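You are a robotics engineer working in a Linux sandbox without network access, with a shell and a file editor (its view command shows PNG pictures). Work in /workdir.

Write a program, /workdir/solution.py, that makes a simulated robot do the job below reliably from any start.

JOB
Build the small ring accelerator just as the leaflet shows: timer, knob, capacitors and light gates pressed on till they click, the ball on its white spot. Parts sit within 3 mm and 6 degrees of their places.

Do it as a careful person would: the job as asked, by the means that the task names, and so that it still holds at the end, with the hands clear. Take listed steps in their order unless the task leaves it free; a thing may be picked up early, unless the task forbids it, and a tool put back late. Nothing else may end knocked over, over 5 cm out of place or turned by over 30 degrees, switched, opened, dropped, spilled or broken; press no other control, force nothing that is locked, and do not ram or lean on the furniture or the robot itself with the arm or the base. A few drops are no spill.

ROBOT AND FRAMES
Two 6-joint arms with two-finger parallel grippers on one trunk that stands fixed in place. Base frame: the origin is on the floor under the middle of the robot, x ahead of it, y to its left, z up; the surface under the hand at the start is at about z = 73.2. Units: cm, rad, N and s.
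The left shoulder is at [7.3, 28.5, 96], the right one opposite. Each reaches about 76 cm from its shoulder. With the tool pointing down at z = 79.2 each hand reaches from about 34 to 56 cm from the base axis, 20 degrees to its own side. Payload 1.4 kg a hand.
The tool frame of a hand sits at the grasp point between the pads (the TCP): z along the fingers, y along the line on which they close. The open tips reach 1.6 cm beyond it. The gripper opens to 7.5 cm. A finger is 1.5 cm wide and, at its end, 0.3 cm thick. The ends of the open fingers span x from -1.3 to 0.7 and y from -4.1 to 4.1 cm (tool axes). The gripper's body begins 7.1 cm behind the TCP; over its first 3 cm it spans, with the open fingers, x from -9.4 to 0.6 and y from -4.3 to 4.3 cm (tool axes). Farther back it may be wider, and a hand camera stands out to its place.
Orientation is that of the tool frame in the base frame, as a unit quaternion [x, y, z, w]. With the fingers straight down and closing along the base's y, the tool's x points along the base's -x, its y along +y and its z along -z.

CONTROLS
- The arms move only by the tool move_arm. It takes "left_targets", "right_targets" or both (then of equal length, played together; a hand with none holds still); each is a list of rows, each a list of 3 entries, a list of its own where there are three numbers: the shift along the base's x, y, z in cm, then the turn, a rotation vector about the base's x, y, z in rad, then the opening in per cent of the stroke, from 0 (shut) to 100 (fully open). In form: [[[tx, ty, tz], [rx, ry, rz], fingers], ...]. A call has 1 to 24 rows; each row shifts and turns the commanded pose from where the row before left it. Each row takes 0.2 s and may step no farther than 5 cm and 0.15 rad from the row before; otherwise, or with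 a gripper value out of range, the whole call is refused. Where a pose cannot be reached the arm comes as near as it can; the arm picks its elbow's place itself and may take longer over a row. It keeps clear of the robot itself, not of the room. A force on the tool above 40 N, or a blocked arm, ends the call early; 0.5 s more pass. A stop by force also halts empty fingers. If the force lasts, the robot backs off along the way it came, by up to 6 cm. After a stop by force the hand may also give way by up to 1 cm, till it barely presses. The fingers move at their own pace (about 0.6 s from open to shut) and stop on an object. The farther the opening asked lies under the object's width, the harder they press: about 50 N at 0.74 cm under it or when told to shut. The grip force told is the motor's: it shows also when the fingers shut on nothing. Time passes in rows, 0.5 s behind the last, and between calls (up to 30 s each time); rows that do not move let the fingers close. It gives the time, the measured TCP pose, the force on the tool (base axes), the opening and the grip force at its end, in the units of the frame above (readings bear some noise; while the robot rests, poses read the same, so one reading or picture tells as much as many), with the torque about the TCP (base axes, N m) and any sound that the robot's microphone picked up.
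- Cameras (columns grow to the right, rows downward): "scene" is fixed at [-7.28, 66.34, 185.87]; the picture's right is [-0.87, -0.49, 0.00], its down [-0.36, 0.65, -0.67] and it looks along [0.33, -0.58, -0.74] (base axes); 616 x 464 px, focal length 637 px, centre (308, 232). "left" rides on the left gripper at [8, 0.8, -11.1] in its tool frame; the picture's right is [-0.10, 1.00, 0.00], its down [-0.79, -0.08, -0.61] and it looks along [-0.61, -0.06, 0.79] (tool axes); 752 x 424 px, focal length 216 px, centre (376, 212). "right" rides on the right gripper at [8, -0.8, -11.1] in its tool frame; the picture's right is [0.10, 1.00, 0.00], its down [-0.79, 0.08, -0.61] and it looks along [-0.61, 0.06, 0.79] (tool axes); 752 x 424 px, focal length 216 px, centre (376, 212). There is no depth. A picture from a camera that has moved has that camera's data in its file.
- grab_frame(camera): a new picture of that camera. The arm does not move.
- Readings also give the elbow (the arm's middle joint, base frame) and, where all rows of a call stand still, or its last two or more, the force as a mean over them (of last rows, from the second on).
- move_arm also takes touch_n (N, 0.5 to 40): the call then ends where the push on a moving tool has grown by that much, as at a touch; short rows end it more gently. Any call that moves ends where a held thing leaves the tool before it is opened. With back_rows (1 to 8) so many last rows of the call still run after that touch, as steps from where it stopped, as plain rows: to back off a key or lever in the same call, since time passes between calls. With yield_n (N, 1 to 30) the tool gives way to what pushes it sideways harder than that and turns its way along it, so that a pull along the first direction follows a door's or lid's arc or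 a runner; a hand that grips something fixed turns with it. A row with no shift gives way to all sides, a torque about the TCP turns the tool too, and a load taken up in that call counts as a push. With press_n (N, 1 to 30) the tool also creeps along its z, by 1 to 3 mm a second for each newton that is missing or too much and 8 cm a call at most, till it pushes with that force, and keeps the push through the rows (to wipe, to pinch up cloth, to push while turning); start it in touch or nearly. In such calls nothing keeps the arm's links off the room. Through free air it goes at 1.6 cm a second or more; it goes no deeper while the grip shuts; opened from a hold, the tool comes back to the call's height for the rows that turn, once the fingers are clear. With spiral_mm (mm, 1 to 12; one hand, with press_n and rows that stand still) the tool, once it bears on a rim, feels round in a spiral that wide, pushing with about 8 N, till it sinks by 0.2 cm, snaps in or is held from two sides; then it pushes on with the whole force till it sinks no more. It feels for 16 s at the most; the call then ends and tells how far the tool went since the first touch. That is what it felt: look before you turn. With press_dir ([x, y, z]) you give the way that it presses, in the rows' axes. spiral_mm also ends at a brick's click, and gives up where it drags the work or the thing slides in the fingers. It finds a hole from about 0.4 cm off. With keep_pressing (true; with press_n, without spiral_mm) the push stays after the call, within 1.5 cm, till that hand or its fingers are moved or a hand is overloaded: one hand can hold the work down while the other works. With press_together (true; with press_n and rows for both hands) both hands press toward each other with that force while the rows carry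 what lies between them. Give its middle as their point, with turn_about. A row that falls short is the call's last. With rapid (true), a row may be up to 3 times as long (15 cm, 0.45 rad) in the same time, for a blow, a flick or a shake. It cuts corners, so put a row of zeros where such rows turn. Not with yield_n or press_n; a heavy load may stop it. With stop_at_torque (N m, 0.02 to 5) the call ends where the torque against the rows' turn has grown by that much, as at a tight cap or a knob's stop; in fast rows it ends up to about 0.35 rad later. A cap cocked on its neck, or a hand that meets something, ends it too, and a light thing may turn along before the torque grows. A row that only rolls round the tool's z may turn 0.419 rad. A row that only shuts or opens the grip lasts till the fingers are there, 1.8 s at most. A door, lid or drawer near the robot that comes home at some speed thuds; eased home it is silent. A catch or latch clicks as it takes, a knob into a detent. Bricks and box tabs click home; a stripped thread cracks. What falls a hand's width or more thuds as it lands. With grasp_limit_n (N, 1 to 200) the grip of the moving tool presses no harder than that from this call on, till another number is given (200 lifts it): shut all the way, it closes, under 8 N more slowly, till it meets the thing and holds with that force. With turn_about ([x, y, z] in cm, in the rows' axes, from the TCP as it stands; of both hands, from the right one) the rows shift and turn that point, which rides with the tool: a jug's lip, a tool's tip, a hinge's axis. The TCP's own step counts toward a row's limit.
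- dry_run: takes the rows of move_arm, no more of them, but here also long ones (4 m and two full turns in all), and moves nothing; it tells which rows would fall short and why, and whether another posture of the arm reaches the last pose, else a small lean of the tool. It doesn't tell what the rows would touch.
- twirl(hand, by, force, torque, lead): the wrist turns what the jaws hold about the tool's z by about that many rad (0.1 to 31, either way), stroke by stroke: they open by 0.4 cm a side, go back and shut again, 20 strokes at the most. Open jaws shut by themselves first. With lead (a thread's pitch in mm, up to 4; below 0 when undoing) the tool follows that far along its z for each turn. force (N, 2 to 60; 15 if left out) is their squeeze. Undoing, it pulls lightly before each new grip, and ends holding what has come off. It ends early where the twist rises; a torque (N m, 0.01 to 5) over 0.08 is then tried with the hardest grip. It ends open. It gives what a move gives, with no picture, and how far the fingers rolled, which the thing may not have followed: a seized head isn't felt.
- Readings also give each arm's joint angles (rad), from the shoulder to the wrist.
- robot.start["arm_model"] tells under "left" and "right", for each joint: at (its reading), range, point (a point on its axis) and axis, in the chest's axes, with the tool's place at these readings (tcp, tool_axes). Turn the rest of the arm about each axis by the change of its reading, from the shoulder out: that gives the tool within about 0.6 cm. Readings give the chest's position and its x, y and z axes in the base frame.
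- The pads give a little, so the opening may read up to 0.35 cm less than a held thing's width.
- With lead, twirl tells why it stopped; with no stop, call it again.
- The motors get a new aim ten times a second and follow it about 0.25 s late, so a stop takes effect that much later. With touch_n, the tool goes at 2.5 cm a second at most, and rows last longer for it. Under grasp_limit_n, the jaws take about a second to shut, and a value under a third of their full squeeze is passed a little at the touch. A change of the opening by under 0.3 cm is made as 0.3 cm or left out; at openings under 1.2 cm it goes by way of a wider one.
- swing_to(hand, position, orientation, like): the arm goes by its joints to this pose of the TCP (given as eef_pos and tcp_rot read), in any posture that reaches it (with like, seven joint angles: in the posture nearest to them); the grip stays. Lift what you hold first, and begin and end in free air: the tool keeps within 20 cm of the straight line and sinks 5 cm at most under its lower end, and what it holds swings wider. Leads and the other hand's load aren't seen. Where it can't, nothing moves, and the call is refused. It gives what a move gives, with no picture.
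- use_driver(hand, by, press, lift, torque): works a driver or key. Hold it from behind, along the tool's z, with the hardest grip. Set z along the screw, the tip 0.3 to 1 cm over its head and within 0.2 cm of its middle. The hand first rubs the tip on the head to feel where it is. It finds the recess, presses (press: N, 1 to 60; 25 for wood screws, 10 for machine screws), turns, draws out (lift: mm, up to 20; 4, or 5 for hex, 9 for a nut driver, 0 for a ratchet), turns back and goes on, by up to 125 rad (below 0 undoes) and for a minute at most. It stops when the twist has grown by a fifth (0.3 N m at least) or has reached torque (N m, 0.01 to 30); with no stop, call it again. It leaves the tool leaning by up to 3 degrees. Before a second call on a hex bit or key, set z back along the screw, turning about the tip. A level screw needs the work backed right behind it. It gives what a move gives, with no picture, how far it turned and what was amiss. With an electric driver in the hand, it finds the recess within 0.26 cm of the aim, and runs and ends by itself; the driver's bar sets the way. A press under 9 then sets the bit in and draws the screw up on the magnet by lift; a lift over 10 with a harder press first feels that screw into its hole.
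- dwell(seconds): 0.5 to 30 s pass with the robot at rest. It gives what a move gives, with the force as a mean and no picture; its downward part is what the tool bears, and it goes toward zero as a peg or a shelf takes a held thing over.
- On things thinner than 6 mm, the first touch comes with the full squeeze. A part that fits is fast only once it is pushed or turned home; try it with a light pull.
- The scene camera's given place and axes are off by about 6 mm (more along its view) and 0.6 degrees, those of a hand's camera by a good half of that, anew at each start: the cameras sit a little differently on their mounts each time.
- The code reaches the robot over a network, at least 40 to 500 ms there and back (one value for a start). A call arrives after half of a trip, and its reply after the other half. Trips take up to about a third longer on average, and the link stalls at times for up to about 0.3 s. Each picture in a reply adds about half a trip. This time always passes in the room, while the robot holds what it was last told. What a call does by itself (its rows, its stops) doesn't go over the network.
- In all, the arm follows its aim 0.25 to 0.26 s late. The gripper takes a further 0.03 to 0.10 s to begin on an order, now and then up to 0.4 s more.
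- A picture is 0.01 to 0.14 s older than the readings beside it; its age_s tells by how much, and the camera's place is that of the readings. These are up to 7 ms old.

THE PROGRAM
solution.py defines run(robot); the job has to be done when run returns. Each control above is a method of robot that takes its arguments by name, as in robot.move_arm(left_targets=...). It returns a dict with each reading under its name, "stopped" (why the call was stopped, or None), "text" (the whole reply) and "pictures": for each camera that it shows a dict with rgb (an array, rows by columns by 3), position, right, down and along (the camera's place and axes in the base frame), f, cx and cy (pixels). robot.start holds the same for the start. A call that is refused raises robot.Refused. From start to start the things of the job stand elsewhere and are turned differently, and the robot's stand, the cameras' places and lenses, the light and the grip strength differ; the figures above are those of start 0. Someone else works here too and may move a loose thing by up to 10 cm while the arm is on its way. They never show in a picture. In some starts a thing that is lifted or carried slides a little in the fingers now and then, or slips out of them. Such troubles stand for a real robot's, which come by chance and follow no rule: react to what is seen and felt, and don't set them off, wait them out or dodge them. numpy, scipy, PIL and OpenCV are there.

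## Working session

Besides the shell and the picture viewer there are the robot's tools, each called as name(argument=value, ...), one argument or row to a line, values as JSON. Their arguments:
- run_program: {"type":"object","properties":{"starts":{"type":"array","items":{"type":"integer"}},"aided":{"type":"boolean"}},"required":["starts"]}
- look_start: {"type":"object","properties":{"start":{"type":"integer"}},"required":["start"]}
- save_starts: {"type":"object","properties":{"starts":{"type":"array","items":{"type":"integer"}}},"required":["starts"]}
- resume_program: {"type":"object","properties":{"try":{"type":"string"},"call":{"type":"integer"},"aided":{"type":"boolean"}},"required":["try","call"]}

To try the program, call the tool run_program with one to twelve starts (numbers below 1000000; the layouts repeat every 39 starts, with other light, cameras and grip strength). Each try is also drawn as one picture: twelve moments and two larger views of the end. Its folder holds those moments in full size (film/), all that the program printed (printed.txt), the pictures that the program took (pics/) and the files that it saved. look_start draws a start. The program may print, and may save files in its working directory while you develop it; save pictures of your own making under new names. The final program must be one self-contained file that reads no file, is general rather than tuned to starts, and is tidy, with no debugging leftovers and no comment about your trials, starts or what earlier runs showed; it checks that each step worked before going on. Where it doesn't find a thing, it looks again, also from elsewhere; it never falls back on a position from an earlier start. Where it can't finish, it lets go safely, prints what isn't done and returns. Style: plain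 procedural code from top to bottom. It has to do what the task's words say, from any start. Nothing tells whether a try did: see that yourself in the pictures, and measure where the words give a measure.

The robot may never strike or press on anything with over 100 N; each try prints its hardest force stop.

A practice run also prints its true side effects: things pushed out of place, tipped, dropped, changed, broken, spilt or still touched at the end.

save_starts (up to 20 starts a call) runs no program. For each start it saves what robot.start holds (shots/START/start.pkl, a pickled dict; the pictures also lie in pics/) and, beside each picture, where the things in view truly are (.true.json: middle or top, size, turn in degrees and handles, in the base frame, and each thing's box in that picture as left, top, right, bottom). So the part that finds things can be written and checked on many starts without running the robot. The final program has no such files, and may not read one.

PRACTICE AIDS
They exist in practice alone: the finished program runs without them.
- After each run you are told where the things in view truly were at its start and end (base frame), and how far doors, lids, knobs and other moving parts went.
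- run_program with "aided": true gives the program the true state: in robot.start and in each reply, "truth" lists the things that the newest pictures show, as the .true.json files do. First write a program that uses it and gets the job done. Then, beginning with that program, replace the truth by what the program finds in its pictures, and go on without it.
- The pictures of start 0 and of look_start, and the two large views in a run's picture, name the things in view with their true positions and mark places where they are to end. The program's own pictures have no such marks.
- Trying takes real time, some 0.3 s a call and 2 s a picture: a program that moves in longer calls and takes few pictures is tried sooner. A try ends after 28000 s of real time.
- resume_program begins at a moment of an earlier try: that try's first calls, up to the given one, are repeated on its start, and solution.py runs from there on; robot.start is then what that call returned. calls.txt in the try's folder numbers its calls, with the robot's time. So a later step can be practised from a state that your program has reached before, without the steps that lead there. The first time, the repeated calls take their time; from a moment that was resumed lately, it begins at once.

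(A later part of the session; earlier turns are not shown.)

```bash
cd /workdir && cat src/5_move.py src/6_plan.py
```

```text
# ---------------------------------------------------------------- clearance
# A relief is a height map of all that the arms must keep above.

GRAIN = 0.2
RELIEF_CORNER, RELIEF_SIZE = np.array([-10.0, -115.0]), (550, 1050)
RELIEF_X, RELIEF_Y = np.meshgrid(*[c + GRAIN * (np.arange(n) + 0.5) for c, n in zip(RELIEF_CORNER, RELIEF_SIZE)], indexing="ij")
DOWN = turn("y", PI)


def fixed_relief():
    """The table, the robot's own shelf, and the leaflet and spools or, till they are found, the room where they may be."""
    x, y = RELIEF_X, RELIEF_Y
    if world.mat is None:
        heights = np.where(x > 52, np.minimum(80 + 2.1 * (x - 52), 103), 80)
    else:
        heights = np.where(on_mat(x, y), MAT_TOP, MAT_TOP - MAT_THICKNESS)
        for spool in world.spools:
            heights = np.where(np.hypot(x - spool[0, 3], y - spool[1, 3]) < 10.3, MAT_TOP + 8, heights)
        back, along, _ = np.moveaxis(carry(inverse(world.leaflet), np.dstack([x, y, 0 * x])), -1, 0)
        heights = np.where((back > -0.2) & (abs(along) < 21.8), np.minimum(MAT_TOP + 1.5 + 2.3 * back, 103), heights)
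    return np.where((x < 16.3) & (abs(y) < 52), 91, heights).astype(np.float32)


def raise_relief(heights, shape, T):
    back = inverse(T)
    for solid, planes in zip(shape.solids, shape.planes):
        cells = (carry(T, solid)[:, :2] - RELIEF_CORNER) / GRAIN
        area = tuple(slice(max(int(a), 0), max(int(b) + 1, 0)) for a, b in zip(cells.min(0), cells.max(0)))
        a, b, c, d = (planes @ back).T
        level = (0.03 - d - RELIEF_X[area][..., None] * a - RELIEF_Y[area][..., None] * b) / np.where(abs(c) < 1e-6, 1e-6, c)
        top, bottom = np.where(c > -1e-6, level, 1e9).min(-1), np.where(c > -1e-6, -1e9, level).max(-1)
        heights[area] = np.where(top >= bottom, np.maximum(heights[area], top - 0.03), heights[area])


def relief(without=None):
    """The relief with the board and all parts that lie about, but for one."""
    heights = world.fixed.copy()
    if world.board_known:
        raise_relief(heights, world.built, board_pose())
    for part in world.parts:
        if part is not without and part.pose is not None:
            raise_relief(heights, part.kind.shape, part.pose)
    return heights


def widened(heights, margin):
    cells = round(margin / GRAIN)
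    return grown(heights, cells) if cells < 5 else cv2.dilate(heights, np.ones((2 * cells - 1,) * 2))


def headroom(heights, points):
    """How far the lowest of each set of points stays above the relief."""
    i, j = (((points[..., k] - RELIEF_CORNER[k]) / GRAIN).clip(0, RELIEF_SIZE[k] - 1).astype(np.int32) for k in (0, 1))
    ground = np.take(heights.reshape(*heights.shape[:-2], -1), i * RELIEF_SIZE[1] + j, -1, mode="clip")
    return (points[..., 2] - ground).min(-1)


def ring_of(corners, spacing):
    """Points along a closed polygon."""
    corners = np.array(corners, float)
    return np.concatenate([np.linspace(a, b, int(norm(b - a) / spacing) + 1, endpoint=False)
                           for a, b in zip(corners, np.roll(corners, -1, 0))])


def finger_cloud():
    rings = []
    for z in (FINGER_TIP, 1.2, 0.8, 0.3, -0.3, -1.1, -2, -3, -4, -4.9, -6.2):
        far, thickness = (np.interp(-z, -FINGER_SECTIONS[:, 0], FINGER_SECTIONS[:, k]) for k in (1, 2))
        rings.append(ring_of([(0.6, 0, z), (0.6, thickness, z), (far, min(thickness, 0.3 + thickness / 2), z), (far, 0, z)],
                             0.45 + 0.2 * (FINGER_TIP - z)))
    return np.concatenate(rings)


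FINGER_CLOUD = finger_cloud()
SPOKES = unit(np.array([v for v in itertools.product((-1, 0, 1), repeat=3) if any(v)], float))
PALM_CLOUD = np.concatenate([ring_of(rectangle(-9.8, 1, -5, 5, z), 2) for z in (-6, -10.4)] + [cylinder(shift(-4.4, 0, -16), 3.8, 3)])


def hand_cloud(arm, opening):
    """Points on the fingers, the palm, the camera and its stalk, in the tool's frame."""
    finger = FINGER_CLOUD + [0, opening / 2, 0]
    lens = arm.mount[:3, 3] - 0.5 * arm.mount[:3, 2]
    return np.concatenate([finger, finger * [1, -1, 1], PALM_CLOUD, lens + 2 * SPOKES, np.linspace(lens, (0, 0, -13), 5)])


def arm_cloud(arm, q):
    """Points round the wrist and the forearm."""
    elbow, pitch, yaw, _ = (frame[..., :3, 3] for frame in true_frames(arm, q))
    middles = np.stack([yaw, pitch, 0.6 * pitch + 0.4 * elbow], -2)
    return (middles[..., None, :] + 5 * SPOKES[SPOKES[:, 2] <= 0]).reshape(*q.shape[:-1], -1, 3)


def travel_room(arm, q, heights):
    """The headroom of the hand, its load and the wrist at these joint readings."""
    cloud = hand_cloud(arm, arm.opening)[::2]
    if arm.load is not None:
        cloud = np.r_[cloud, carry(arm.in_hand, arm.load.kind.shape.points[::4])]
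    return np.minimum(headroom(heights, carry(tool_at(arm, q), cloud)), headroom(heights, arm_cloud(arm, q)))


# ---------------------------------------------------------------- moving

def read_arms(reply):
    world.reply = reply
    for arm in world.arms:
        arm.q = np.delete(reply[arm.name + "_joint angles"], 2)
        arm.opening = max(reply[arm.name + "_opening"], 0.0)
        arm.force = np.array(reply[arm.name + "_ft_force"])


def tool_now(arm):
    return tool_at(arm, arm.q)


def stated_tool(arm, q):
    return arm.base @ link_frames(arm, q)[3]


def send(arm, steps, **options):
    """Plays steps of shift and turn; tells whether something stopped them."""
    for first in range(0, len(steps), 24):
        rows = [[step[:3].tolist(), step[3:].tolist(), 100 * arm.grip / STROKE] for step in steps[first:first + 24]]
        read_arms(world.robot.move_arm(**{arm.name + "_targets": rows}, **options))
        world.clicked |= "snap" in world.reply["text"] or "click" in world.reply["text"]
        for step in steps[first:first + 24]:
            arm.aim = moved(arm.aim, step)
        if world.reply["stopped"] or "out of reach" in world.reply["text"]:
            arm.aim = stated_tool(arm, arm.q)
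            return True
    return False


def lag(arm):
    """How far the command lies ahead of the tool. The joints are soft, so this grows with any push."""
    return stride(stated_tool(arm, arm.q), arm.aim)


def ease(arm, free_lag):
    """Takes back what the command has gained since the tool last moved freely."""
    back = free_lag - lag(arm)
    n = int(max(norm(back[:3]) / 0.8, norm(back[3:]) / 0.05)) + 1
    send(arm, [back / n] * n)


def steps_through(arm, path, length=4.5):
    """The steps along a path of joint readings, each short enough for one row."""
    steps = []
    for a, b in zip(path, path[1:]):
        for n in itertools.count(1):
            poses = stated_tool(arm, np.linspace(a, b, n + 1))
            leg = np.array([stride(A, B) for A, B in zip(poses, poses[1:])])
            if norm(leg[:, :3]).max() < length and norm(leg[:, 3:]).max() < 0.145:
                break
        steps += list(leg)
    return steps


def line_to(arm, q, T):
    """The joint readings along the straight line from q to a pose."""
    start = tool_at(arm, q)
    way = stride(start, T)
    n = int(norm(way[:3]) / 4.2) + 1
    return [q, *joints_for(arm, np.array([moved(start, way * k / n) for k in range(1, n + 1)]))]


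def glide(arm, T, **options):
    """A straight move; tells whether something stopped it."""
    path = line_to(arm, arm.q, T)
    if np.isnan(path).any():
        raise Trouble("a pose lies out of reach")
    return send(arm, steps_through(arm, path), **options)


def miss(arm, T, size):
    """How far a thing of this size at the tool is from where it would be with the tool at T."""
    way = stride(tool_now(arm), T)
    return np.hypot(norm(way[:3] * [1, 1, 0.3]), size * norm(way[3:]))


def settle(arm, T, size, tolerance, tries):
    """Corrects the command till friction no longer keeps the tool from a pose."""
    for _ in range(tries):
        if miss(arm, T, size) < tolerance:
            break
        note("   settle", stride(tool_now(arm), T) * [10, 10, 10, 57, 57, 57])
        glide(arm, T)


def lower(arm, T, floor, step, steer_above=-9.0):
    """Lowers the tool along the vertical through T to a height above it; tells whether something held it first."""
    first = arm.free_lag = lag(arm)
    for _ in range(30):
        now = tool_now(arm)
        height = now[2, 3] - T[2, 3]
        if height < floor + 0.15:
            return False
        note("   lower", stride(now, T) * [10, 10, 10, 57, 57, 57], "lag", (lag(arm) - first)[:3] * 10, arm.force)
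        if height > steer_above:
            drop = min(max(step, 0.6 * (height - floor) * (floor >= 0)), height - floor)
            stopped = glide(arm, shift(z=height - drop) @ T, **({"touch_n": 10} if drop > 1.5 else {}))
        else:
            drop = 2 * step
            stopped = glide(arm, shift(z=-drop) @ now)
        if stopped:
            raise Trouble("the way down is stopped: " + str(world.reply["stopped"]))
        if now[2, 3] - tool_now(arm)[2, 3] > 0.8 * drop:
            arm.free_lag = lag(arm)
        if arm.free_lag[2] - lag(arm)[2] > 0.85 or first[2] - lag(arm)[2] > 2:
            break
    return True


def rise(arm, height):
    """Goes straight up, in short steps at first; tells whether something held the tool back."""
    T, first = tool_now(arm), lag(arm)
    for z in [z for z in (0.5, 1.2) if z < height - 0.3] + [height]:
        if slack(joints_for(arm, shift(z=z) @ T)) > 0:
            glide(arm, shift(z=z) @ T)
            note("   rise", stride(tool_now(arm), T) * [10, 10, 10, 57, 57, 57], "lag", (lag(arm) - first)[:3] * 10, arm.force)
        if lag(arm)[2] - first[2] > 1.1:
            ease(arm, first)
            return True
    return False


def set_grip(arm, opening, **options):
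    arm.grip = float(np.clip(opening, 0, STROKE))
    send(arm, [np.zeros(6)], **options)


def route(arm, goal):
    """The lowest free way to a pose: straight up, over by the joints, and straight down."""
    heights = np.maximum(widened(relief(), 1.4), MAT_TOP + 4)
    start, rises = tool_now(arm), (0, 1.5, 3, 4.5, 6, 8, 12, 18, 25)

    def free_above(T):
        q = joints_for(arm, shift(z=rises) @ T)
        usable = np.logical_and.accumulate(slack(q) > [-0.1] + [0.01] * 8) & (travel_room(arm, np.nan_to_num(q), heights) > 0.9)
        return [(rise, joints) for rise, joints, fits in zip(rises, q, usable) if fits] or [(0, q[0])]

    pairs = sorted(itertools.product(free_above(start), free_above(goal)), key=lambda pair: pair[0][0] + pair[1][0])
    for tucked in (False, True):
        for (first, a), (last, b) in pairs:
            over = [a, np.r_[a[0], TUCKED], np.r_[b[0], TUCKED], b] if tucked else [a, b]
            samples = np.concatenate([np.linspace(p, r, 3 + int(25 * abs(r - p).max()))[1:-1] for p, r in zip(over, over[1:])])
            high_ends = [joints for joints in (a, b) if tool_at(arm, joints)[2, 3] > MAT_TOP + 9]
            if travel_room(arm, samples, heights).min() > min([0.8] + [travel_room(arm, q, heights) - 0.2 for q in high_ends]):
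                up = line_to(arm, arm.q, shift(z=first) @ start) if first else []
                return [leg for leg in (up, over, line_to(arm, b, goal) if last else []) if leg]
    raise Trouble("no free way leads there")


TUCKED = np.array([0.0, 1.55, 1.25, PI / 2, 0.0])


def travel(arm, goal):
    """Takes the tool to a pose through free air, after parking the other arm."""
    if slack(joints_for(arm, goal)) < 0:
        raise Trouble("a pose lies out of reach")
    for other in world.arms:
        if other is not arm and not other.parked:
            park(other)
    drive(arm, goal)


def drive(arm, goal):
    arm.parked = False
    steps = []
    for leg in route(arm, goal):
        steps += steps_through(arm, leg) + [np.zeros(6)]
    if send(arm, steps) or norm(stride(tool_now(arm), goal)[:3]) > 2.5:
        raise Trouble("the arm has not arrived: " + str(world.reply["stopped"]))


def park(arm):
    drive(arm, tool_at(arm, np.r_[-0.9, TUCKED]))
    arm.parked = True


# ---------------------------------------------------------------- looking

def snap(arm):
    return make_view(arm, world.robot.grab_frame(camera=arm.name)["pictures"][arm.name])


def viewpoints(arm, target, distance, direction=(0, 0, -1)):
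    """Free tool poses that show the target beside the gripper, each with how poorly it does so."""
    yaw, pitch, aside, away = (grid.ravel() for grid in np.meshgrid(
        np.arange(-180, 180, 15) * DEG, np.arange(10, 125, 12) * DEG, (-0.45, 0, 0.45), distance * np.array([1, 1.25, 1.6, 2])))
    mount = calibration(arm)[1]
    tools = turn("z", yaw) @ turn("y", -pitch) @ DOWN
    rays = unit(np.einsum("nij,nj->ni", (tools @ mount)[:, :3, :3], np.c_[aside, np.full(len(yaw), -0.35), np.ones(len(yaw))]))
    tools[:, :3, 3] = target - away[:, None] * rays - (tools @ mount)[:, :3, 3]
    q = joints_for(arm, tools)
    k = np.flatnonzero((slack(q) > 0.12) & (rays[:, 2] < -0.35))
    if len(k):
        clear = in_sight(target - away[k, None] * rays[k], target) | (world.mat is None)
        k = k[clear & (travel_room(arm, q[k], widened(relief(), 1.4)) > 2)]
    costs = away[k] / distance + 2.5 * (1 - rays[k] @ unit(np.array(direction, float))) + 0.3 * abs(aside[k])
    return tools[k], q[k], costs


def look_at(target, distance, direction=(0, 0, -1), arms=None):
    """A view of the target by whichever hand gives the best one."""
    choices = []
    for arm in arms or world.arms:
        tools, q, costs = viewpoints(arm, target, distance, direction)
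        costs = costs + 0.04 * norm(q - arm.q) + 0.25 * abs(q[:, 5])
        choices += [(costs[k], arm, tools[k]) for k in np.argsort(costs)[:1]]
    if not choices:
        raise Trouble("no camera can be brought there")
    _, arm, T = min(choices, key=lambda choice: choice[0])
    travel(arm, T)
    return snap(arm)


def find_board(arms):
    """Looks over the table from above till the board is found."""
    for x, y in itertools.product((36, 42, 30), (-18, -34, -2, 14)):
        view = look_at(np.array([x, y, BOARD_TOP]), 34, (0.2, 0, -1), [min(arms, key=lambda arm: abs(arm.base[1, 3] - y))])
        if search_board(view):
            world.board_known = True
            return view
    raise Trouble("the board is not to be found")


def calibrate(arm, count):
    """Shows the board to one hand camera in postures that differ as much as they can."""
    tools, q, costs = viewpoints(arm, board_pose()[:3, 3], 24)
    good = costs < costs.min() + 0.75
    tools, q, views = tools[good], q[good], []
    used = [q[costs[good].argmin()]]
    for _ in range(count - 1):
        used.append(q[norm((q[:, None] - np.array(used)) * [2, 2, 2, 1, 1, 0.7]).min(1).argmax()])
    for goal in [tool_at(arm, joints) for joints in used[:1] + sorted(used[1:], key=lambda joints: joints[5])]:
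        travel(arm, goal)
        view = snap(arm)
        if views and track_board(view) or search_board(view):
            views.append(view)
    return views


def set_up(robot):
    world.__dict__.clear()
    world.robot, world.parts, world.built, world.arms = robot, [], BARE_BOARD, []
    world.mat, world.board_known, world.clicked, world.upset = None, False, False, set()
    world.fixed = fixed_relief()
    world.state = np.zeros(45)
    world.doubt = np.diag(np.r_[ERROR_SPREAD, ERROR_SPREAD, 1, 1, 1] ** 2)
    for k, (name, side) in enumerate((("left", -1), ("right", 1))):
        world.arms.append(Record(name=name, side=side, slot=np.arange(21) + 21 * k, base=shift(6, -30 * side, 96),
                                 grip=STROKE, load=None, balance=np.zeros(3, np.float32), parked=False))
    read_arms(robot.start)
    for arm in world.arms:
        picture = robot.start["pictures"][arm.name]
        arm.aim = stated_tool(arm, arm.q)
        arm.mount = arm.stated_mount = inverse(stated_tool(arm, arm.q)) @ camera_of(picture)
        find_camera_mount(arm, make_view(arm, picture))


# ---------------------------------------------------------------- planning
# A move takes one part with one grasp either to its place or to a stop on the mat.

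MARGINS = np.array([(0.2, np.inf), (0.4, 1.5), (0.8, 0.5), (1.6, 0.2)])
STOP_COST = 3.0
PLAY = {"take": 1.0, "fetch": 2.2, "stop": 1.0, "place": 0.6}
# To fetch a far part the jaws may meet it askew; it turns to lie flat between them.
SKEWS = [(shift(z=1) @ turn("z", roll * DEG) @ turn("x", lean * DEG) @ shift(z=-1), 1 + np.hypot(roll, lean) / 8)
         for roll in (-24, -12, 0, 12, 24) for lean in (-24, -12, 0, 12, 24) if 0 < np.hypot(roll, lean) < 30]


def relief_levels(part):
    heights = relief(part)
    return np.array([widened(heights, margin) for margin in MARGINS[:, 0]])


def opened_hands(arm, openings):
    shut = hand_cloud(arm, 0)
    return shut + np.minimum(openings, STROKE)[:, None, None] * (hand_cloud(arm, 1) - shut)


def posture_costs(arm, kind, tools, q, purpose):
    """Joints near their limits and leaning tools are poor; at a place, so is a slanting view."""
    costs = 8 * (0.16 - slack(q)).clip(0)
    if purpose != "place":
        return costs + 0.4 * np.arccos(-tools[:, 2, 2].clip(-1, 1)) ** 2
    lean = np.arccos(-tools[:, 2, 2].clip(-1, 1))
    slant = np.arccos(tools[:, 2, :3] @ unit(arm.mount[:3, 3]))
    return costs + (lean / (0.3 if kind.clicks else 0.5)) ** 2 + 1.5 * slant ** 2


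def viable_grasps(kind, T, purpose, skew=np.eye(4)):
    """The twins and grasps that come from above and clear both the part itself and its ground."""
    own = np.full(RELIEF_SIZE, MAT_TOP - 0.4, np.float32)
    raise_relief(own, kind.shape, T)
    tools = (T @ kind.twins)[:, None] @ (kind.tools @ skew)
    twin, grasp = np.nonzero((tools[..., 2, 2] < -0.45) & (abs(tools[..., 2, 1]) < 0.3))
    free = headroom(own, carry(tools[twin, grasp], opened_hands(world.arms[0], kind.widths[grasp] + PLAY[purpose]))) > 0
    return twin[free], grasp[free]


def grasp_costs(kind, T, levels, purpose, skew=np.eye(4), viable=None):
    """For each arm and grasp: its cost on a part with pose T, and on which twin of that pose."""
    twin, grasp = viable or viable_grasps(kind, T, purpose, skew)
    tools = (T @ kind.twins)[twin] @ kind.tools[grasp] @ skew
    costs = np.full((2, len(kind.twins), len(kind.tools)), np.inf)
    for arm, table in zip(world.arms, costs):
        q, raised = joints_for(arm, np.array([tools, shift(z=2 + kind.engage) @ tools]))
        k = np.flatnonzero((slack(q) > 0.04) & (slack(raised) > 0.03))
        if len(k):
            points = carry(tools[k], opened_hands(arm, kind.widths[grasp[k]] + PLAY[purpose]))
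            rooms = headroom(levels, points)
            cost = posture_costs(arm, kind, tools[k], q[k], purpose) + 3 * (0.4 - rooms[0]).clip(0)
            cost += np.where(rooms < 0.12, MARGINS[:, 1:], 0).sum(0)
            table[twin[k], grasp[k]] = np.where(headroom(levels[-1], arm_cloud(arm, q[k])) > 0.5, cost, np.inf)
    return costs.min(1), costs.argmin(1)


def stops_for(kind, rest, levels):
    """Poses in which a part can be set down on free bits of the mat."""
    free = (levels[0] < MAT_TOP + 0.05) & on_mat(RELIEF_X, RELIEF_Y, 0.5)
    room = cv2.distanceTransform(free.astype(np.uint8), cv2.DIST_L2, 5) * GRAIN
    stops, points = [], kind.shape.points[::2]
    for arms in (world.arms, world.arms[1:]):
        away = np.max([abs(np.hypot(RELIEF_X - arm.base[0, 3], RELIEF_Y - arm.base[1, 3]) - 36) for arm in arms], 0)
        merit = np.where(room > 2.5, np.minimum(room, kind.radius + 5) - 0.3 * (away - 4).clip(0), -np.inf)
        for _ in range(5):
            cell = np.unravel_index(merit.argmax(), merit.shape)
            if np.isfinite(merit[cell]):
                x, y = RELIEF_X[cell], RELIEF_Y[cell]
                merit[np.hypot(RELIEF_X - x, RELIEF_Y - y) < 4] = -np.inf
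                poses = shift(x, y, MAT_TOP) @ turn("z", np.arange(0, 360 / len(kind.twins), 30) * DEG) @ rest
                clouds = carry(poses, points)
                stops += list(poses[(headroom(levels[2], clouds) > -0.1) & on_mat(clouds[..., 0], clouds[..., 1], 0.3).all(1)])
    return stops


def free_places(kind):
    return [place for place in kind.places if all(part.place is not place for part in world.parts)]


def plan_move(part, places):
    """The first move of the cheapest way to bring a part to one of the places or, without any, out of the way."""
    kind, levels = part.kind, relief_levels(part)
    ways = [(*grasp_costs(kind, part.pose, levels, "take"), np.eye(4), 0.0)]
    if (ways[0][0] + kind.costs + part.blame).min() > 3:
        ways += [(*grasp_costs(kind, part.pose, levels, "fetch", skew), skew, cost) for skew, cost in SKEWS]
    offers = np.array([costs + extra for costs, _, _, extra in ways])
    taking = offers.min(0) + kind.costs + part.blame
    if not np.isfinite(taking).any():
        return None
    ends = [board_pose() @ shift(z=kind.drop) @ place for place in places]
    tables = [grasp_costs(kind, T, levels, "place") for T in ends]
    totals = np.array([costs for costs, _ in tables] + [np.full(taking.shape, np.inf)])
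    stop_cost = STOP_COST + part.stops
    if (taking + totals).min() > taking.min() + totals.min() + stop_cost + 0.5 or not np.isfinite(totals).any():
        for rest in kind.rests[:kind.usual_rests]:
            viable = viable_grasps(kind, shift(30, 0, MAT_TOP) @ rest, "stop")
            stops = [T for T in stops_for(kind, rest, levels) if places or norm(T[:2, 3] - part.pose[:2, 3]) > 8]
            tables += [grasp_costs(kind, T, levels, "stop", viable=viable) for T in stops]
            ends += stops
        at_stops = np.array([costs for costs, _ in tables[len(places):]]).reshape(-1, *taking.shape)
        direct = totals[:-1]
        onward = np.full(len(at_stops), np.inf if places else 0.0)
        for _ in range(4):
            totals = np.concatenate([direct, at_stops + stop_cost + onward[:, None, None], totals[-1:]])
            onward = np.minimum(onward, (at_stops + kind.costs + totals.min(0)).min((1, 2)))
    end, a, g = np.unravel_index((taking + totals).argmin(), totals.shape)
    if not np.isfinite(taking[a, g] + totals[end, a, g]):
        return None
    _, twins, skew, askew = ways[offers[:, a, g].argmin()]
    twin_here, twin_there = kind.twins[twins[a, g]], kind.twins[tables[end][1][a, g]]
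    return Record(part=part, arm=world.arms[a], index=(a, g), grasp=twin_here @ kind.tools[g], skew=skew,
                  width=kind.widths[g], play=PLAY["fetch" if askew else "take"], twin=twin_there @ inverse(twin_here),
                  place=places[end] if end < len(places) else None, end=ends[end], cost=taking[a, g] + totals[end, a, g])


def blame_for(move):
    """What a move that fails adds to the cost of its grasp and of those like it."""
    tools, (a, g) = move.part.kind.tools, move.index
    blame = np.zeros((2, len(tools)))
    blame[a] = 0.6 * (norm((tools - tools[g])[:, :3].reshape(-1, 12)) < 0.9)
    return blame


def stop_for_load(arm):
    """The best stop for the part as it sits in the hand."""
    kind = Record(**{**vars(arm.load.kind), "tools": inverse(arm.in_hand)[None], "widths": np.array([arm.width])})
    levels, a, offers = relief_levels(arm.load), int(arm is world.arms[1]), []
    for rest in kind.rests[:kind.usual_rests]:
        viable = viable_grasps(kind, shift(30, 0, MAT_TOP) @ rest, "stop")
        for T in stops_for(kind, rest, levels):
            costs, twins = grasp_costs(kind, T, levels, "stop", viable=viable)
            offers.append((costs[a, 0], T @ kind.twins[twins[a, 0]]))
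    cost, T = min(offers, key=lambda offer: offer[0], default=(np.inf, None))
    if not np.isfinite(cost):
        raise Trouble("there is no room to set the part down")
    return T
```

```bash
cd /workdir && cat src/7_act.py dev/hooks.py dev/t_a.py dev/n.sh dev/s.py dev/off.py dev/ed.py
```

```text
# ---------------------------------------------------------------- keeping track of the parts

BY_SIZE = [BLUE_COIL, ORANGE_COIL, TIMER, CAPACITOR, CURVE, CLIP, DISC, GATE, KNOB, BALL]


def gather(views):
    for kind in BY_SIZE:
        collect(views, kind)
    for part, view in itertools.product(world.parts, views):
        if part.kind is CAPACITOR and part.pose is not None and part.top_known < 1:
            note_print(view, part)


def seek(kinds):
    """Looks for lost parts of these kinds: first where they were last, then all over the table."""
    front, back, right, left = world.mat
    spots = [(*part.last[:2], direction) for direction in ((0, 0, -1), (0, 0.6, -1), (0, -0.6, -1))
             for part in lost_parts() if part.kind in kinds and part.last is not None]
    ys = sorted(np.linspace(right + 10, left - 6, 6), key=lambda y: -y if kinds[0] in (CURVE, CLIP) else y)
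    spots += [(x, y, direction) for direction in ((0.2, 0, -1), (0.3, 0.6, -1), (0.3, -0.6, -1))
              for side in (ys[:3], ys[3:]) for x in (back + 3, front + 7, (front + back) / 2) for y in side]
    for x, y, direction in spots:
        if not any(part.kind in kinds for part in lost_parts()):
            return
        try:
            gather([look_at(np.array([x, y, MAT_TOP + 1]), 22, direction)])
        except Trouble:
            continue


def survey():
    """Finds the board, calibrates both arms on it, and finds the mat, the fixtures and the parts."""
    find_board(world.arms)
    views = []
    for arm in world.arms[::-1]:
        views += calibrate(arm, 7)
    x, y = world.state[-3:-1]
    for arm in world.arms:
        for ahead, aside in ((-7, 26), (13, 26), (13, 44), (-7, 44)):
            views.insert(0, look_at(np.array([x + ahead, y - arm.side * aside, MAT_TOP]), 26, arms=[arm]))
            track_board(views[0])
    for view in views:
        view.pose = camera_at(view.arm, view.q)
    world.mat = find_mat(views)
    world.leaflet, world.spools = find_fixtures(views)
    world.fixed = fixed_relief()
    world.parts = [Record(kind=kind, pose=None, last=None, place=None, blame=0, stops=0)
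                   for kind in BY_SIZE for _ in kind.places or [None]]
    gather(views)
    for kinds in ([CURVE, CLIP], [kind for kind in STEPS if kind not in (CURVE, CLIP)]):
        seek(kinds)


def laid_down(kind, T):
    """The resting pose nearest to T."""
    rest = max(kind.rests, key=lambda rest: rest[2, :3] @ T[2, :3])
    R, (x, y, _) = T @ inverse(rest), middle_of(kind, T)
    return shift(x, y, ground_height(x, y)) @ turn("z", np.arctan2(R[1, 0] - R[0, 1], R[0, 0] + R[1, 1])) @ rest


def lose(part, T):
    part.last, part.pose = middle_of(part.kind, T), None


def recheck(view, part):
    """Fits a loose part afresh near where it was."""
    kind, back = part.kind, inverse(view.pose)
    middle = middle_of(kind, back @ part.pose)
    screens = screens_of(view, part, norm(middle))
    evidence = evidence_of(view, kind.colour, covered(view, screens))
    T = laid_down(kind, part.pose)
    pixels = likeness(view, kind, back @ T, evidence, int(view.focal / middle[2]) + 1)[1]
    fit = fit_resting(view, kind, slid(view, kind, T, pixels), evidence, screens)
    return max(fit, fit_resting(view, kind, laid_down(kind, fit.pose), evidence, screens), key=lambda f: f.score)


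def review(view, target):
    """Brings the target and its neighbours up to date; those that are not there count as lost."""
    centre = middle_of(target.kind, target.pose)
    near = [part for part in world.parts if part.pose is not None and norm(middle_of(part.kind, part.pose) - centre) < 16]
    for part in sorted(near, key=lambda part: part is target):
        if part is target or shows(view, middle_of(part.kind, part.pose)):
            fit = recheck(view, part)
            note("  recheck", part.kind.name, part is target, fit.match, fit.score, stride(part.pose, fit.pose) * [10, 10, 10, 57, 57, 57])
            if part is target: show("hover", view, part.kind.shape, Record(pose=inverse(view.pose) @ fit.pose, score=fit.match))
            if fit.match > (0.55 if part is target else 0.72):
                part.pose, part.doubt = fit.pose, fit.doubt
            elif part is target or fit.match < 0.2:
                lose(part, part.pose)
    gather([view])


def find_top(part):
    """Looks at the ends of a capacitor till it is clear which one bears the print."""
    for side in (1, -1, 1, -1):
        if part.pose is not None and part.top_known < 0.3:
            review(look_at(middle_of(part.kind, part.pose), 17, side * part.pose[:3, 2] + [0, 0, -0.9]), part)


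# ---------------------------------------------------------------- taking and setting down

def holds(arm, width):
    return abs(arm.opening - width + 0.1) < 0.55


def above(arm, T, height):
    """The pose so far above T, or as far as the arm can go."""
    poses = shift(z=height * np.array([1, 0.75, 0.5, 0.35])) @ T
    return poses[(slack(joints_for(arm, poses)) > 0.02).argmax()]


def approach(move):
    """Looks at the part from above its grasp; tells whether the planned move still suits."""
    arm, part, before = move.arm, move.part, move.part.pose
    arm.grip = min(move.width + move.play, STROKE)
    travel(arm, above(arm, part.pose @ move.grasp @ move.skew, 5))
    review(snap(arm), part)
    if part.pose is None or norm(gap(before, part.pose) * [1, 1, 1, 6, 6, 6]) > 2:
        return False
    T = part.pose @ move.grasp @ move.skew
    room = headroom(widened(relief(part), 0.2), carry(T, hand_cloud(arm, arm.grip)))
    return room > 0.02 and slack(joints_for(arm, T)) > 0.01


def take(move):
    """Grips the part and notes how it sits in the hand."""
    arm, part, kind = move.arm, move.part, move.part.kind
    T = part.pose @ move.grasp @ move.skew
    settle(arm, shift(z=tool_now(arm)[2, 3] - T[2, 3]) @ T, 2, 0.4, 2)
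    if lower(arm, T, 0, 0.8):
        ease(arm, arm.free_lag)
        if tool_now(arm)[2, 3] > T[2, 3] + 0.35:
            raise Trouble("the fingers have met something")
    settle(arm, T, 2, 0.2, 2)
    view = snap(arm)
    screens = screens_of(view, part, 0)
    doubt = part.doubt + spread(0.05, 0.3 * DEG)
    fit = fit_edges(view, kind.shape, inverse(view.pose) @ part.pose, doubt, screens, MEDIUM[1:])
    match = likeness(view, kind, fit.pose, evidence_of(view, kind.colour, covered(view, screens)), 1)[0]
    show("grasp", view, kind.shape, fit, screens)
    note("  at grasp", fit.score, match, stride(part.pose, view.pose @ fit.pose) * [10, 10, 10, 57, 57, 57])
    if match < 0.4:
        raise Trouble("the part is not between the fingers")
    part.pose, doubt = view.pose @ fit.pose, np.linalg.inv(np.linalg.inv(doubt) + fit.information)
    offset = stride(inverse(move.grasp @ move.skew), inverse(tool_now(arm)) @ part.pose)
    settle(arm, part.pose @ move.grasp @ move.skew, 2, 0.22, 3)
    before = tool_now(arm)
    set_grip(arm, 0)
    note("  shut", arm.opening, world.reply[arm.name + "_finger_force"], offset * [10, 10, 10, 57, 57, 57], stride(before, tool_now(arm)) * [10, 10, 10, 57, 57, 57])
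    if not holds(arm, move.width):
        set_grip(arm, move.width + move.play)
        raise Trouble("the fingers have not shut on the part")
    # The pads centre the part between them and turn it to lie flat on them.
    offset = gap(move.grasp, inverse(part.pose) @ tool_now(arm)) * [1, 0, 1, 0, 1, 0]
    arm.in_hand = arm.usual_hold = inverse(move.grasp @ nudge(offset))
    loose = spread((0.04, 0.06, 0.04), 2 * DEG) * (1 + 30 * (move.play > PLAY["take"]))
    arm.hold_doubt = doubt + restated(loose, move.grasp @ shift(z=1))
    arm.load, arm.width, part.pose = part, move.width, None


def study_load(view):
    """Fits the part in the hand, allowing for it having slid."""
    arm, kind = view.arm, view.arm.load.kind
    if not holds(arm, arm.width):
        raise Trouble("the part has left the fingers")
    mount = calibration(arm)[1]
    screens = [gripper_screen(view)]
    usual, last = inverse(mount) @ arm.usual_hold, inverse(mount) @ arm.in_hand
    fit = fit_edges(view, kind.shape, usual, arm.hold_doubt, screens, MEDIUM[1:], last)
    wide = restated(spread((0.3, 0.08, 0.4), np.array([4, 10, 4]) * DEG), inverse(arm.in_hand) @ shift(z=1))
    slipped = max((fit_edges(view, kind.shape, last, wide, screens, search) for search in (MEDIUM, WIDE[1:])), key=lambda f: f.support)
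    note("  in hand", fit.score, fit.support, slipped.support, stride(arm.usual_hold, mount @ fit.pose) * [10, 10, 10, 57, 57, 57], stride(arm.usual_hold, mount @ slipped.pose) * [10, 10, 10, 57, 57, 57])
    if slipped.support > 1.2 * fit.support:
        fit, arm.usual_hold = slipped, mount @ slipped.pose
        arm.hold_doubt = 2 * np.linalg.inv(np.linalg.inv(wide) + fit.information)
    show("hand", view, kind.shape, fit, screens)
    arm.in_hand = mount @ fit.pose
    return fit


def let_go(arm):
    """Opens the fingers as wide as there is room for, and draws them up."""
    part, T, heights = arm.load, tool_now(arm), widened(relief(), 0.2)
    plays = [play for play in (1.8, 1.3, 0.9) if headroom(heights, carry(T, hand_cloud(arm, arm.width + play))) > 0]
    set_grip(arm, arm.width + max(plays, default=PLAY["place"]))
    part.pose, arm.load = T @ arm.in_hand, None
    rise(arm, 4)


def set_down(arm, end):
    """Sets the part in the hand down at a stop on the mat."""
    part = arm.load
    travel(arm, above(arm, end @ inverse(arm.in_hand), 2.5))
    study_load(snap(arm))
    T = end @ inverse(arm.in_hand)
    lower(arm, T, 0.6, 0.8)
    settle(arm, shift(z=0.6) @ T, 5, 0.25, 3)
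    if lower(arm, T, -0.8, 0.3, 0.15):
        ease(arm, arm.free_lag)
    note("  set down", stride(tool_now(arm), T) * [10, 10, 10, 57, 57, 57])
    let_go(arm)
    part.pose = laid_down(part.kind, part.pose)
    part.stops += 1


def recover(arm):
    """After trouble, leaves the hand empty and clear of the work."""
    part = arm.load
    if part is not None and holds(arm, arm.width):
        try:
            set_down(arm, stop_for_load(arm))
        except Trouble as trouble:
            note("TROUBLE in recovery", trouble)
    if arm.load is not None and not holds(arm, arm.width):
        world.upset.add(part.kind.name)
        lose(part, tool_now(arm) @ arm.in_hand)
        arm.load = None
    if arm.load is None and not arm.parked:
        rise(arm, 4)


# ---------------------------------------------------------------- building

def board_in(view):
    """The board's pose as this view shows it."""
    screens = screens_of(view, before=np.inf)[2:]
    fit = track_board(view, screens)
    if fit is None:
        unsettle_board(0.4, 1.5 * DEG)
        fit = track_board(view, screens) or search_board(view)
    if fit is None:
        raise Trouble("the board is not where it was")
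    return view.pose @ fit.pose


def sight(move):
    """The tool pose that puts the part in the hand on its place, by a picture of both."""
    view = snap(move.arm)
    study_load(view)
    return board_in(view) @ move.place @ move.twin @ inverse(move.arm.in_hand)


def press_home(arm, T):
    """Pushes ever harder, keeping the tool upright over its place, till the part clicks."""
    while not world.clicked and arm.free_lag[2] - lag(arm)[2] < 4.2:
        now = tool_now(arm)
        note("   press", stride(now, T) * [10, 10, 10, 57, 57, 57], "lag", (lag(arm) - arm.free_lag)[:3] * 10, arm.force)
        if now[2, 3] < T[2, 3] - 0.6 or glide(arm, shift(z=now[2, 3] - T[2, 3] - 0.6) @ T):
            break
    note("   pressed", world.clicked, stride(tool_now(arm), T) * [10, 10, 10, 57, 57, 57], arm.force)


def insert(move):
    """Brings the part in the hand onto its place; it is still held afterwards."""
    arm, kind = move.arm, move.part.kind
    size, hover = 0.8 * kind.radius, kind.engage + kind.drop + 0.35
    travel(arm, above(arm, move.end @ move.twin @ inverse(arm.in_hand), hover + 1.2))
    T = sight(move)
    settle(arm, shift(z=hover + 0.9) @ T, size, 0.25, 3)
    world.clicked = False
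    for attempt in range(5):
        if not lower(arm, T, hover + 0.2, 0.5):
            T = sight(move)
            settle(arm, shift(z=hover) @ T, size, 0.06, 8)
            lower(arm, T, -0.6, 0.25, kind.engage - 0.4)
        height = tool_now(arm)[2, 3] - T[2, 3]
        note("  held at", stride(tool_now(arm), T) * [10, 10, 10, 57, 57, 57], world.clicked)
        if kind.clicks and height < kind.engage - 0.2:
            press_home(arm, T)
        ease(arm, arm.free_lag)
        if world.clicked or not kind.clicks and height < 0.3 + kind.drop:
            return
        T = sight(move)
        note("  stuck", stride(tool_now(arm), T) * [10, 10, 10, 57, 57, 57])
        if rise(arm, hover + 0.7 - (tool_now(arm)[2, 3] - T[2, 3])):
            return
    raise Trouble("the part does not go onto its place")


def check_seat(view, part, place):
    """Counts the part as built if the view shows it on its place."""
    kind, board = part.kind, board_in(view)
    T, screens = inverse(view.pose) @ board @ place, screens_of(view, part, 0)
    fit = fit_edges(view, kind.shape, T, spread(0.3, 4 * DEG), screens, MEDIUM[1:])
    show("seat", view, kind.shape, fit, screens)
    note("  check", fit.score, gap(T, fit.pose) * [10, 10, 10, 57, 57, 57])
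    part.pose, part.place = None, place
    world.built = joined([(BARE_BOARD, shift())] + [(other.kind.shape, other.place) for other in world.parts if other.place is not None])


def advance(part):
    """One move toward building a part in."""
    if part.kind is CAPACITOR:
        find_top(part)
    move = plan_move(part, free_places(part.kind)) if part.pose is not None else None
    if move is None:
        raise Trouble("no grasp suits the part")
    note("MOVE", part.kind.name, move.arm.name, middle_of(part.kind, part.pose), move.width, move.play, "to", move.end[:3, 3], move.place is not None, move.cost, (part.pose @ move.grasp)[:3, 2])
    part.blame = part.blame + blame_for(move)
    if approach(move):
        take(move)
        if move.place is None:
            set_down(move.arm, move.end @ move.twin)
        else:
            insert(move)
            let_go(move.arm)
            check_seat(snap(move.arm), part, move.place)
        part.blame = 0


# ---- development hooks
import pickle, os, time, sys, traceback
np.set_printoptions(precision=2, suppress=True, linewidth=200)
LOG = []
T0 = time.time()
SHOW = Record(n=0, on=True, pic=0, call=0)
def note(*a):
    with open('notes.txt', 'a') as f: print(f"[{time.time()-T0:.0f}s c{SHOW.call} p{SHOW.pic}]", *[round(float(v), 2) if isinstance(v, (float, np.floating)) else v for v in a], file=f if SHOW.on else sys.stdout)
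def overlay(view, items, screens=(), z=None, size=520):
    rgb = (view.light.clip(0, 1) ** (1 / 2.2) * 255).astype(np.uint8)
    uvs = [visible_edges(view, s, T, screens).pixels for s, T in items]
    a = np.concatenate(uvs + [np.zeros((0, 2))])
    if not len(a): a = np.array([[0, 0], view.size])
    crop = np.r_[np.maximum(a.min(0) - 22, 0), np.minimum(a.max(0) + 22, view.size)].astype(int)
    z = z or min(6, size / max(crop[2:] - crop[:2]) if max(crop[2:] - crop[:2]) < 300 else 1.6)
    im = cv2.resize(rgb[crop[1]:crop[3], crop[0]:crop[2]], None, fx=z, fy=z, interpolation=cv2.INTER_CUBIC)
    for uv, col in zip(uvs, [(0, 255, 255), (255, 0, 255), (255, 255, 0)] * 9):
        for u, v in (uv - crop[:2] + .5) * z - .5: cv2.circle(im, (int(round(u * 16)), int(round(v * 16))), 12, col, -1, cv2.LINE_AA, 4)
    return im[::-1, ::-1].copy()
def show(tag, view, shape, fit, screens=()):
    if not SHOW.on or fit is None: return
    os.makedirs('show', exist_ok=True); SHOW.n += 1
    im = overlay(view, [(shape, fit.pose)], screens)
    cv2.putText(im, f"p{SHOW.pic} {tag} {fit.score:.2f}", (4, 16), 0, .5, (255, 255, 255), 1)
    cv2.imwrite(f'show/{SHOW.pic:03d}_{SHOW.n:04d}_{tag}.jpg', im[:, :, ::-1])
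class Logged:
    def __init__(s, r):
        s.r = r; s.start = r.start; s.Refused = r.Refused; s.keep('start', {}, r.start)
    def keep(s, name, kw, r):
        d = {k: r[k] for k in r.keys() if k != 'pictures'}; d['call'] = name; d['args'] = kw
        if r.get('pictures'):
            d['pictures'] = {c: {k: (cv2.imencode('.png', np.asarray(p[k]))[1] if k == 'rgb' else p[k]) for k in p.keys()} for c, p in r['pictures'].items()}
        if hasattr(world, 'state'): d['state'] = world.state.copy()
        with open('log.pkl', 'ab') as f: pickle.dump(d, f)
        if 'truth' in d: SHOW.truth = d['truth']
    def __getattr__(s, name):
        def call(**kw):
            SHOW.call += 1; SHOW.pic += name == 'grab_frame'
            r = getattr(s.r, name)(**kw); s.keep(name, kw, r)
            odd = [l for l in r['text'].split('\n') if l and not l.startswith(('left_', 'right_', 'chest', 'time', 'stops so far', 'right joints', 'left joints')) and 'as much as was asked' not in l]
            if odd and name != 'grab_frame': note('TEXT', odd)
            return r
        return call
_run = run
def run(robot):
    try: _run(Logged(robot))
    except Exception as e: note(traceback.format_exc()); print('CRASH', repr(e))
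    note('END', 'cpu', time.process_time())
def save_world():
    """a checkpoint to resume from"""
    os.makedirs('cp', exist_ok=True)
    import copy
    d = {k: v for k, v in world.__dict__.items() if k not in ('robot', 'reply', 'built', 'fixed', 'parts', 'arms')}
    def place(p): return None if p.place is None else [q is p.place for q in p.kind.places].index(True)
    d['parts'] = [{**p.__dict__, 'kind': p.kind.name, 'place': place(p)} for p in world.parts]
    d['arms'] = [{**a.__dict__, 'load': None if a.load is None else [p is a.load for p in world.parts].index(True)} for a in world.arms]
    d['SHOW'] = (SHOW.call, SHOW.pic)
    pickle.dump(d, open(f'cp/{SHOW.call:04d}.pkl', 'wb')); note('CHECKPOINT', SHOW.call)
def load_world(robot, path):
    d = pickle.load(open(path, 'rb')); SHOW.call, SHOW.pic = d.pop('SHOW')
    world.__dict__.update(d); world.robot = robot
    world.parts = [Record(**p) for p in d['parts']]
    for p in world.parts:
        p.kind = [k for k in BY_SIZE if k.name == p.kind][0]
        if p.place is not None: p.place = p.kind.places[p.place]
    world.arms = [Record(**a) for a in d['arms']]
    for a in world.arms:
        if a.load is not None: a.load = world.parts[a.load]
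    world.fixed = fixed_relief()
    world.built = joined([(BARE_BOARD, shift())] + [(p.kind.shape, p.place) for p in world.parts if p.place is not None])


def run(robot):
    set_up(robot)
    survey()
    save_world()
    build_some(STEPS)


def build_some(kinds):
    for kind in kinds:
        for _ in range(4 * len(kind.places)):
            todo = [p for p in world.parts if p.kind is kind and p.place is None]
            if not todo: break
            if all(p.pose is None for p in todo): seek([kind])
            if all(p.pose is None for p in todo): note('NOT FOUND', kind.name); break
            part = min((p for p in todo if p.pose is not None), key=lambda p: (-p.stops, norm(p.pose[:2, 3] - board_pose()[:2, 3])))
            try: advance(part)
            except Trouble as e:
                note('TROUBLE', e)
                for arm in world.arms:
                    recover(arm)
                    if arm.load is not None: return
            save_world()
    for arm in world.arms: park(arm)
#!/bin/bash
# n.sh run start [from-call [to-call]] : notes without the noise
cd /workdir/runs/$(printf %03d $1)_start$2
awk -v a=${3:-0} -v b=${4:-99999} '{c=$2; sub(/^c/,"",c); if ($1 !~ /^\[/ || (c+0>=a && c+0<=b)) print}' notes.txt | grep -v -e '\] seen' -e '\] learn' -e CHECKPOINT | sed -E 's/^\[[0-9]+s /[/; s/ +/ /g; s/\[ /[/g; s/(\.[0-9])[0-9]+/\1/g' | cut -c1-170
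# s.py run start pattern [pattern...] : sheet of overlays; pattern = pic[:tag]
import sys,glob,cv2,numpy as np
d=f'/workdir/runs/{int(sys.argv[1]):03d}_start{sys.argv[2]}/show'; ims=[]; size=330
for p in sys.argv[3:]:
    n,_,t=p.partition(':'); fs=sorted(glob.glob(f'{d}/{int(n):03d}_*{t}*.jpg'))
    for f in fs[-1:]:
        im=cv2.imread(f); k=size/max(im.shape[:2]); im=cv2.resize(im,None,fx=k,fy=k,interpolation=cv2.INTER_AREA)
        ims.append(np.pad(im,((0,size-im.shape[0]),(0,size-im.shape[1]),(0,0))))
n=min(4,len(ims))
while len(ims)%n: ims.append(ims[0]*0)
cv2.imwrite('/workdir/v/a.png',np.vstack([np.hstack(ims[i:i+n]) for i in range(0,len(ims),n)]))
# offline access to logged tries
import sys, pickle, glob, os, numpy as np, cv2
sys.path.insert(0,'/workdir')
import solution as S
from solution import *
S.SHOW.on=False
def rundir(n,start=None): return sorted(glob.glob(f'/workdir/runs/{n:03d}_start{"*" if start is None else start}'))[0]
def log(n,start=None):
    out=[]
    with open(rundir(n,start)+'/log.pkl','rb') as f:
        while True:
            try: out.append(pickle.load(f))
            except EOFError: return out
def decode(p): return {**p,'rgb':cv2.imdecode(p['rgb'],1)}
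def boot(L):
    st=dict(L[0]); st['pictures']={c:decode(p) for c,p in st['pictures'].items()}
    set_up(Record(start=st))
def views(L,final=True,only=None):
    """picture number -> view"""
    out={}; n=0; last=[e for e in L if 'state' in e][-1]['state']
    for i,e in enumerate(L[1:],1):
        if e['call']!='grab_frame':
            read_arms(e); continue
        n+=1; c=e['args']['camera']
        if c=='scene' or (only and n not in only): continue
        world.state=(last if final else e['state']).copy()
        v=make_view(world.arms[c=='right'],decode(e['pictures'][c])); v.truth=e.get('truth'); v.n=n; v.call=i; v.state=world.state; out[n]=v
    return out
def rgb8(v): return (v.light.clip(0,1)**(1/2.2)*255).astype(np.uint8)
def sheet(ims,n,path='/workdir/v/a.png'):
    H=max(i.shape[0] for i in ims);W=max(i.shape[1] for i in ims)
    ims=[np.pad(i,((0,H-i.shape[0]),(0,W-i.shape[1]),(0,0))) for i in ims]
    while len(ims)%n: ims.append(ims[0]*0)
    cv2.imwrite(path,np.vstack([np.hstack(ims[i:i+n]) for i in range(0,len(ims),n)])[:,:,::-1])
def sub(f,a,b,n=1):
    f='/workdir/'+f; s=open(f).read(); assert a in s,(f,a); open(f,'w').write(s.replace(a,b) if n==0 else s.replace(a,b,n))
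def between(f,a,b,new):
    """replace from the start of a up to (not including) b"""
    f='/workdir/'+f; s=open(f).read(); i=s.index(a); j=len(s) if b is None else s.index(b,i+1); open(f,'w').write(s[:i]+new+s[j:])
```

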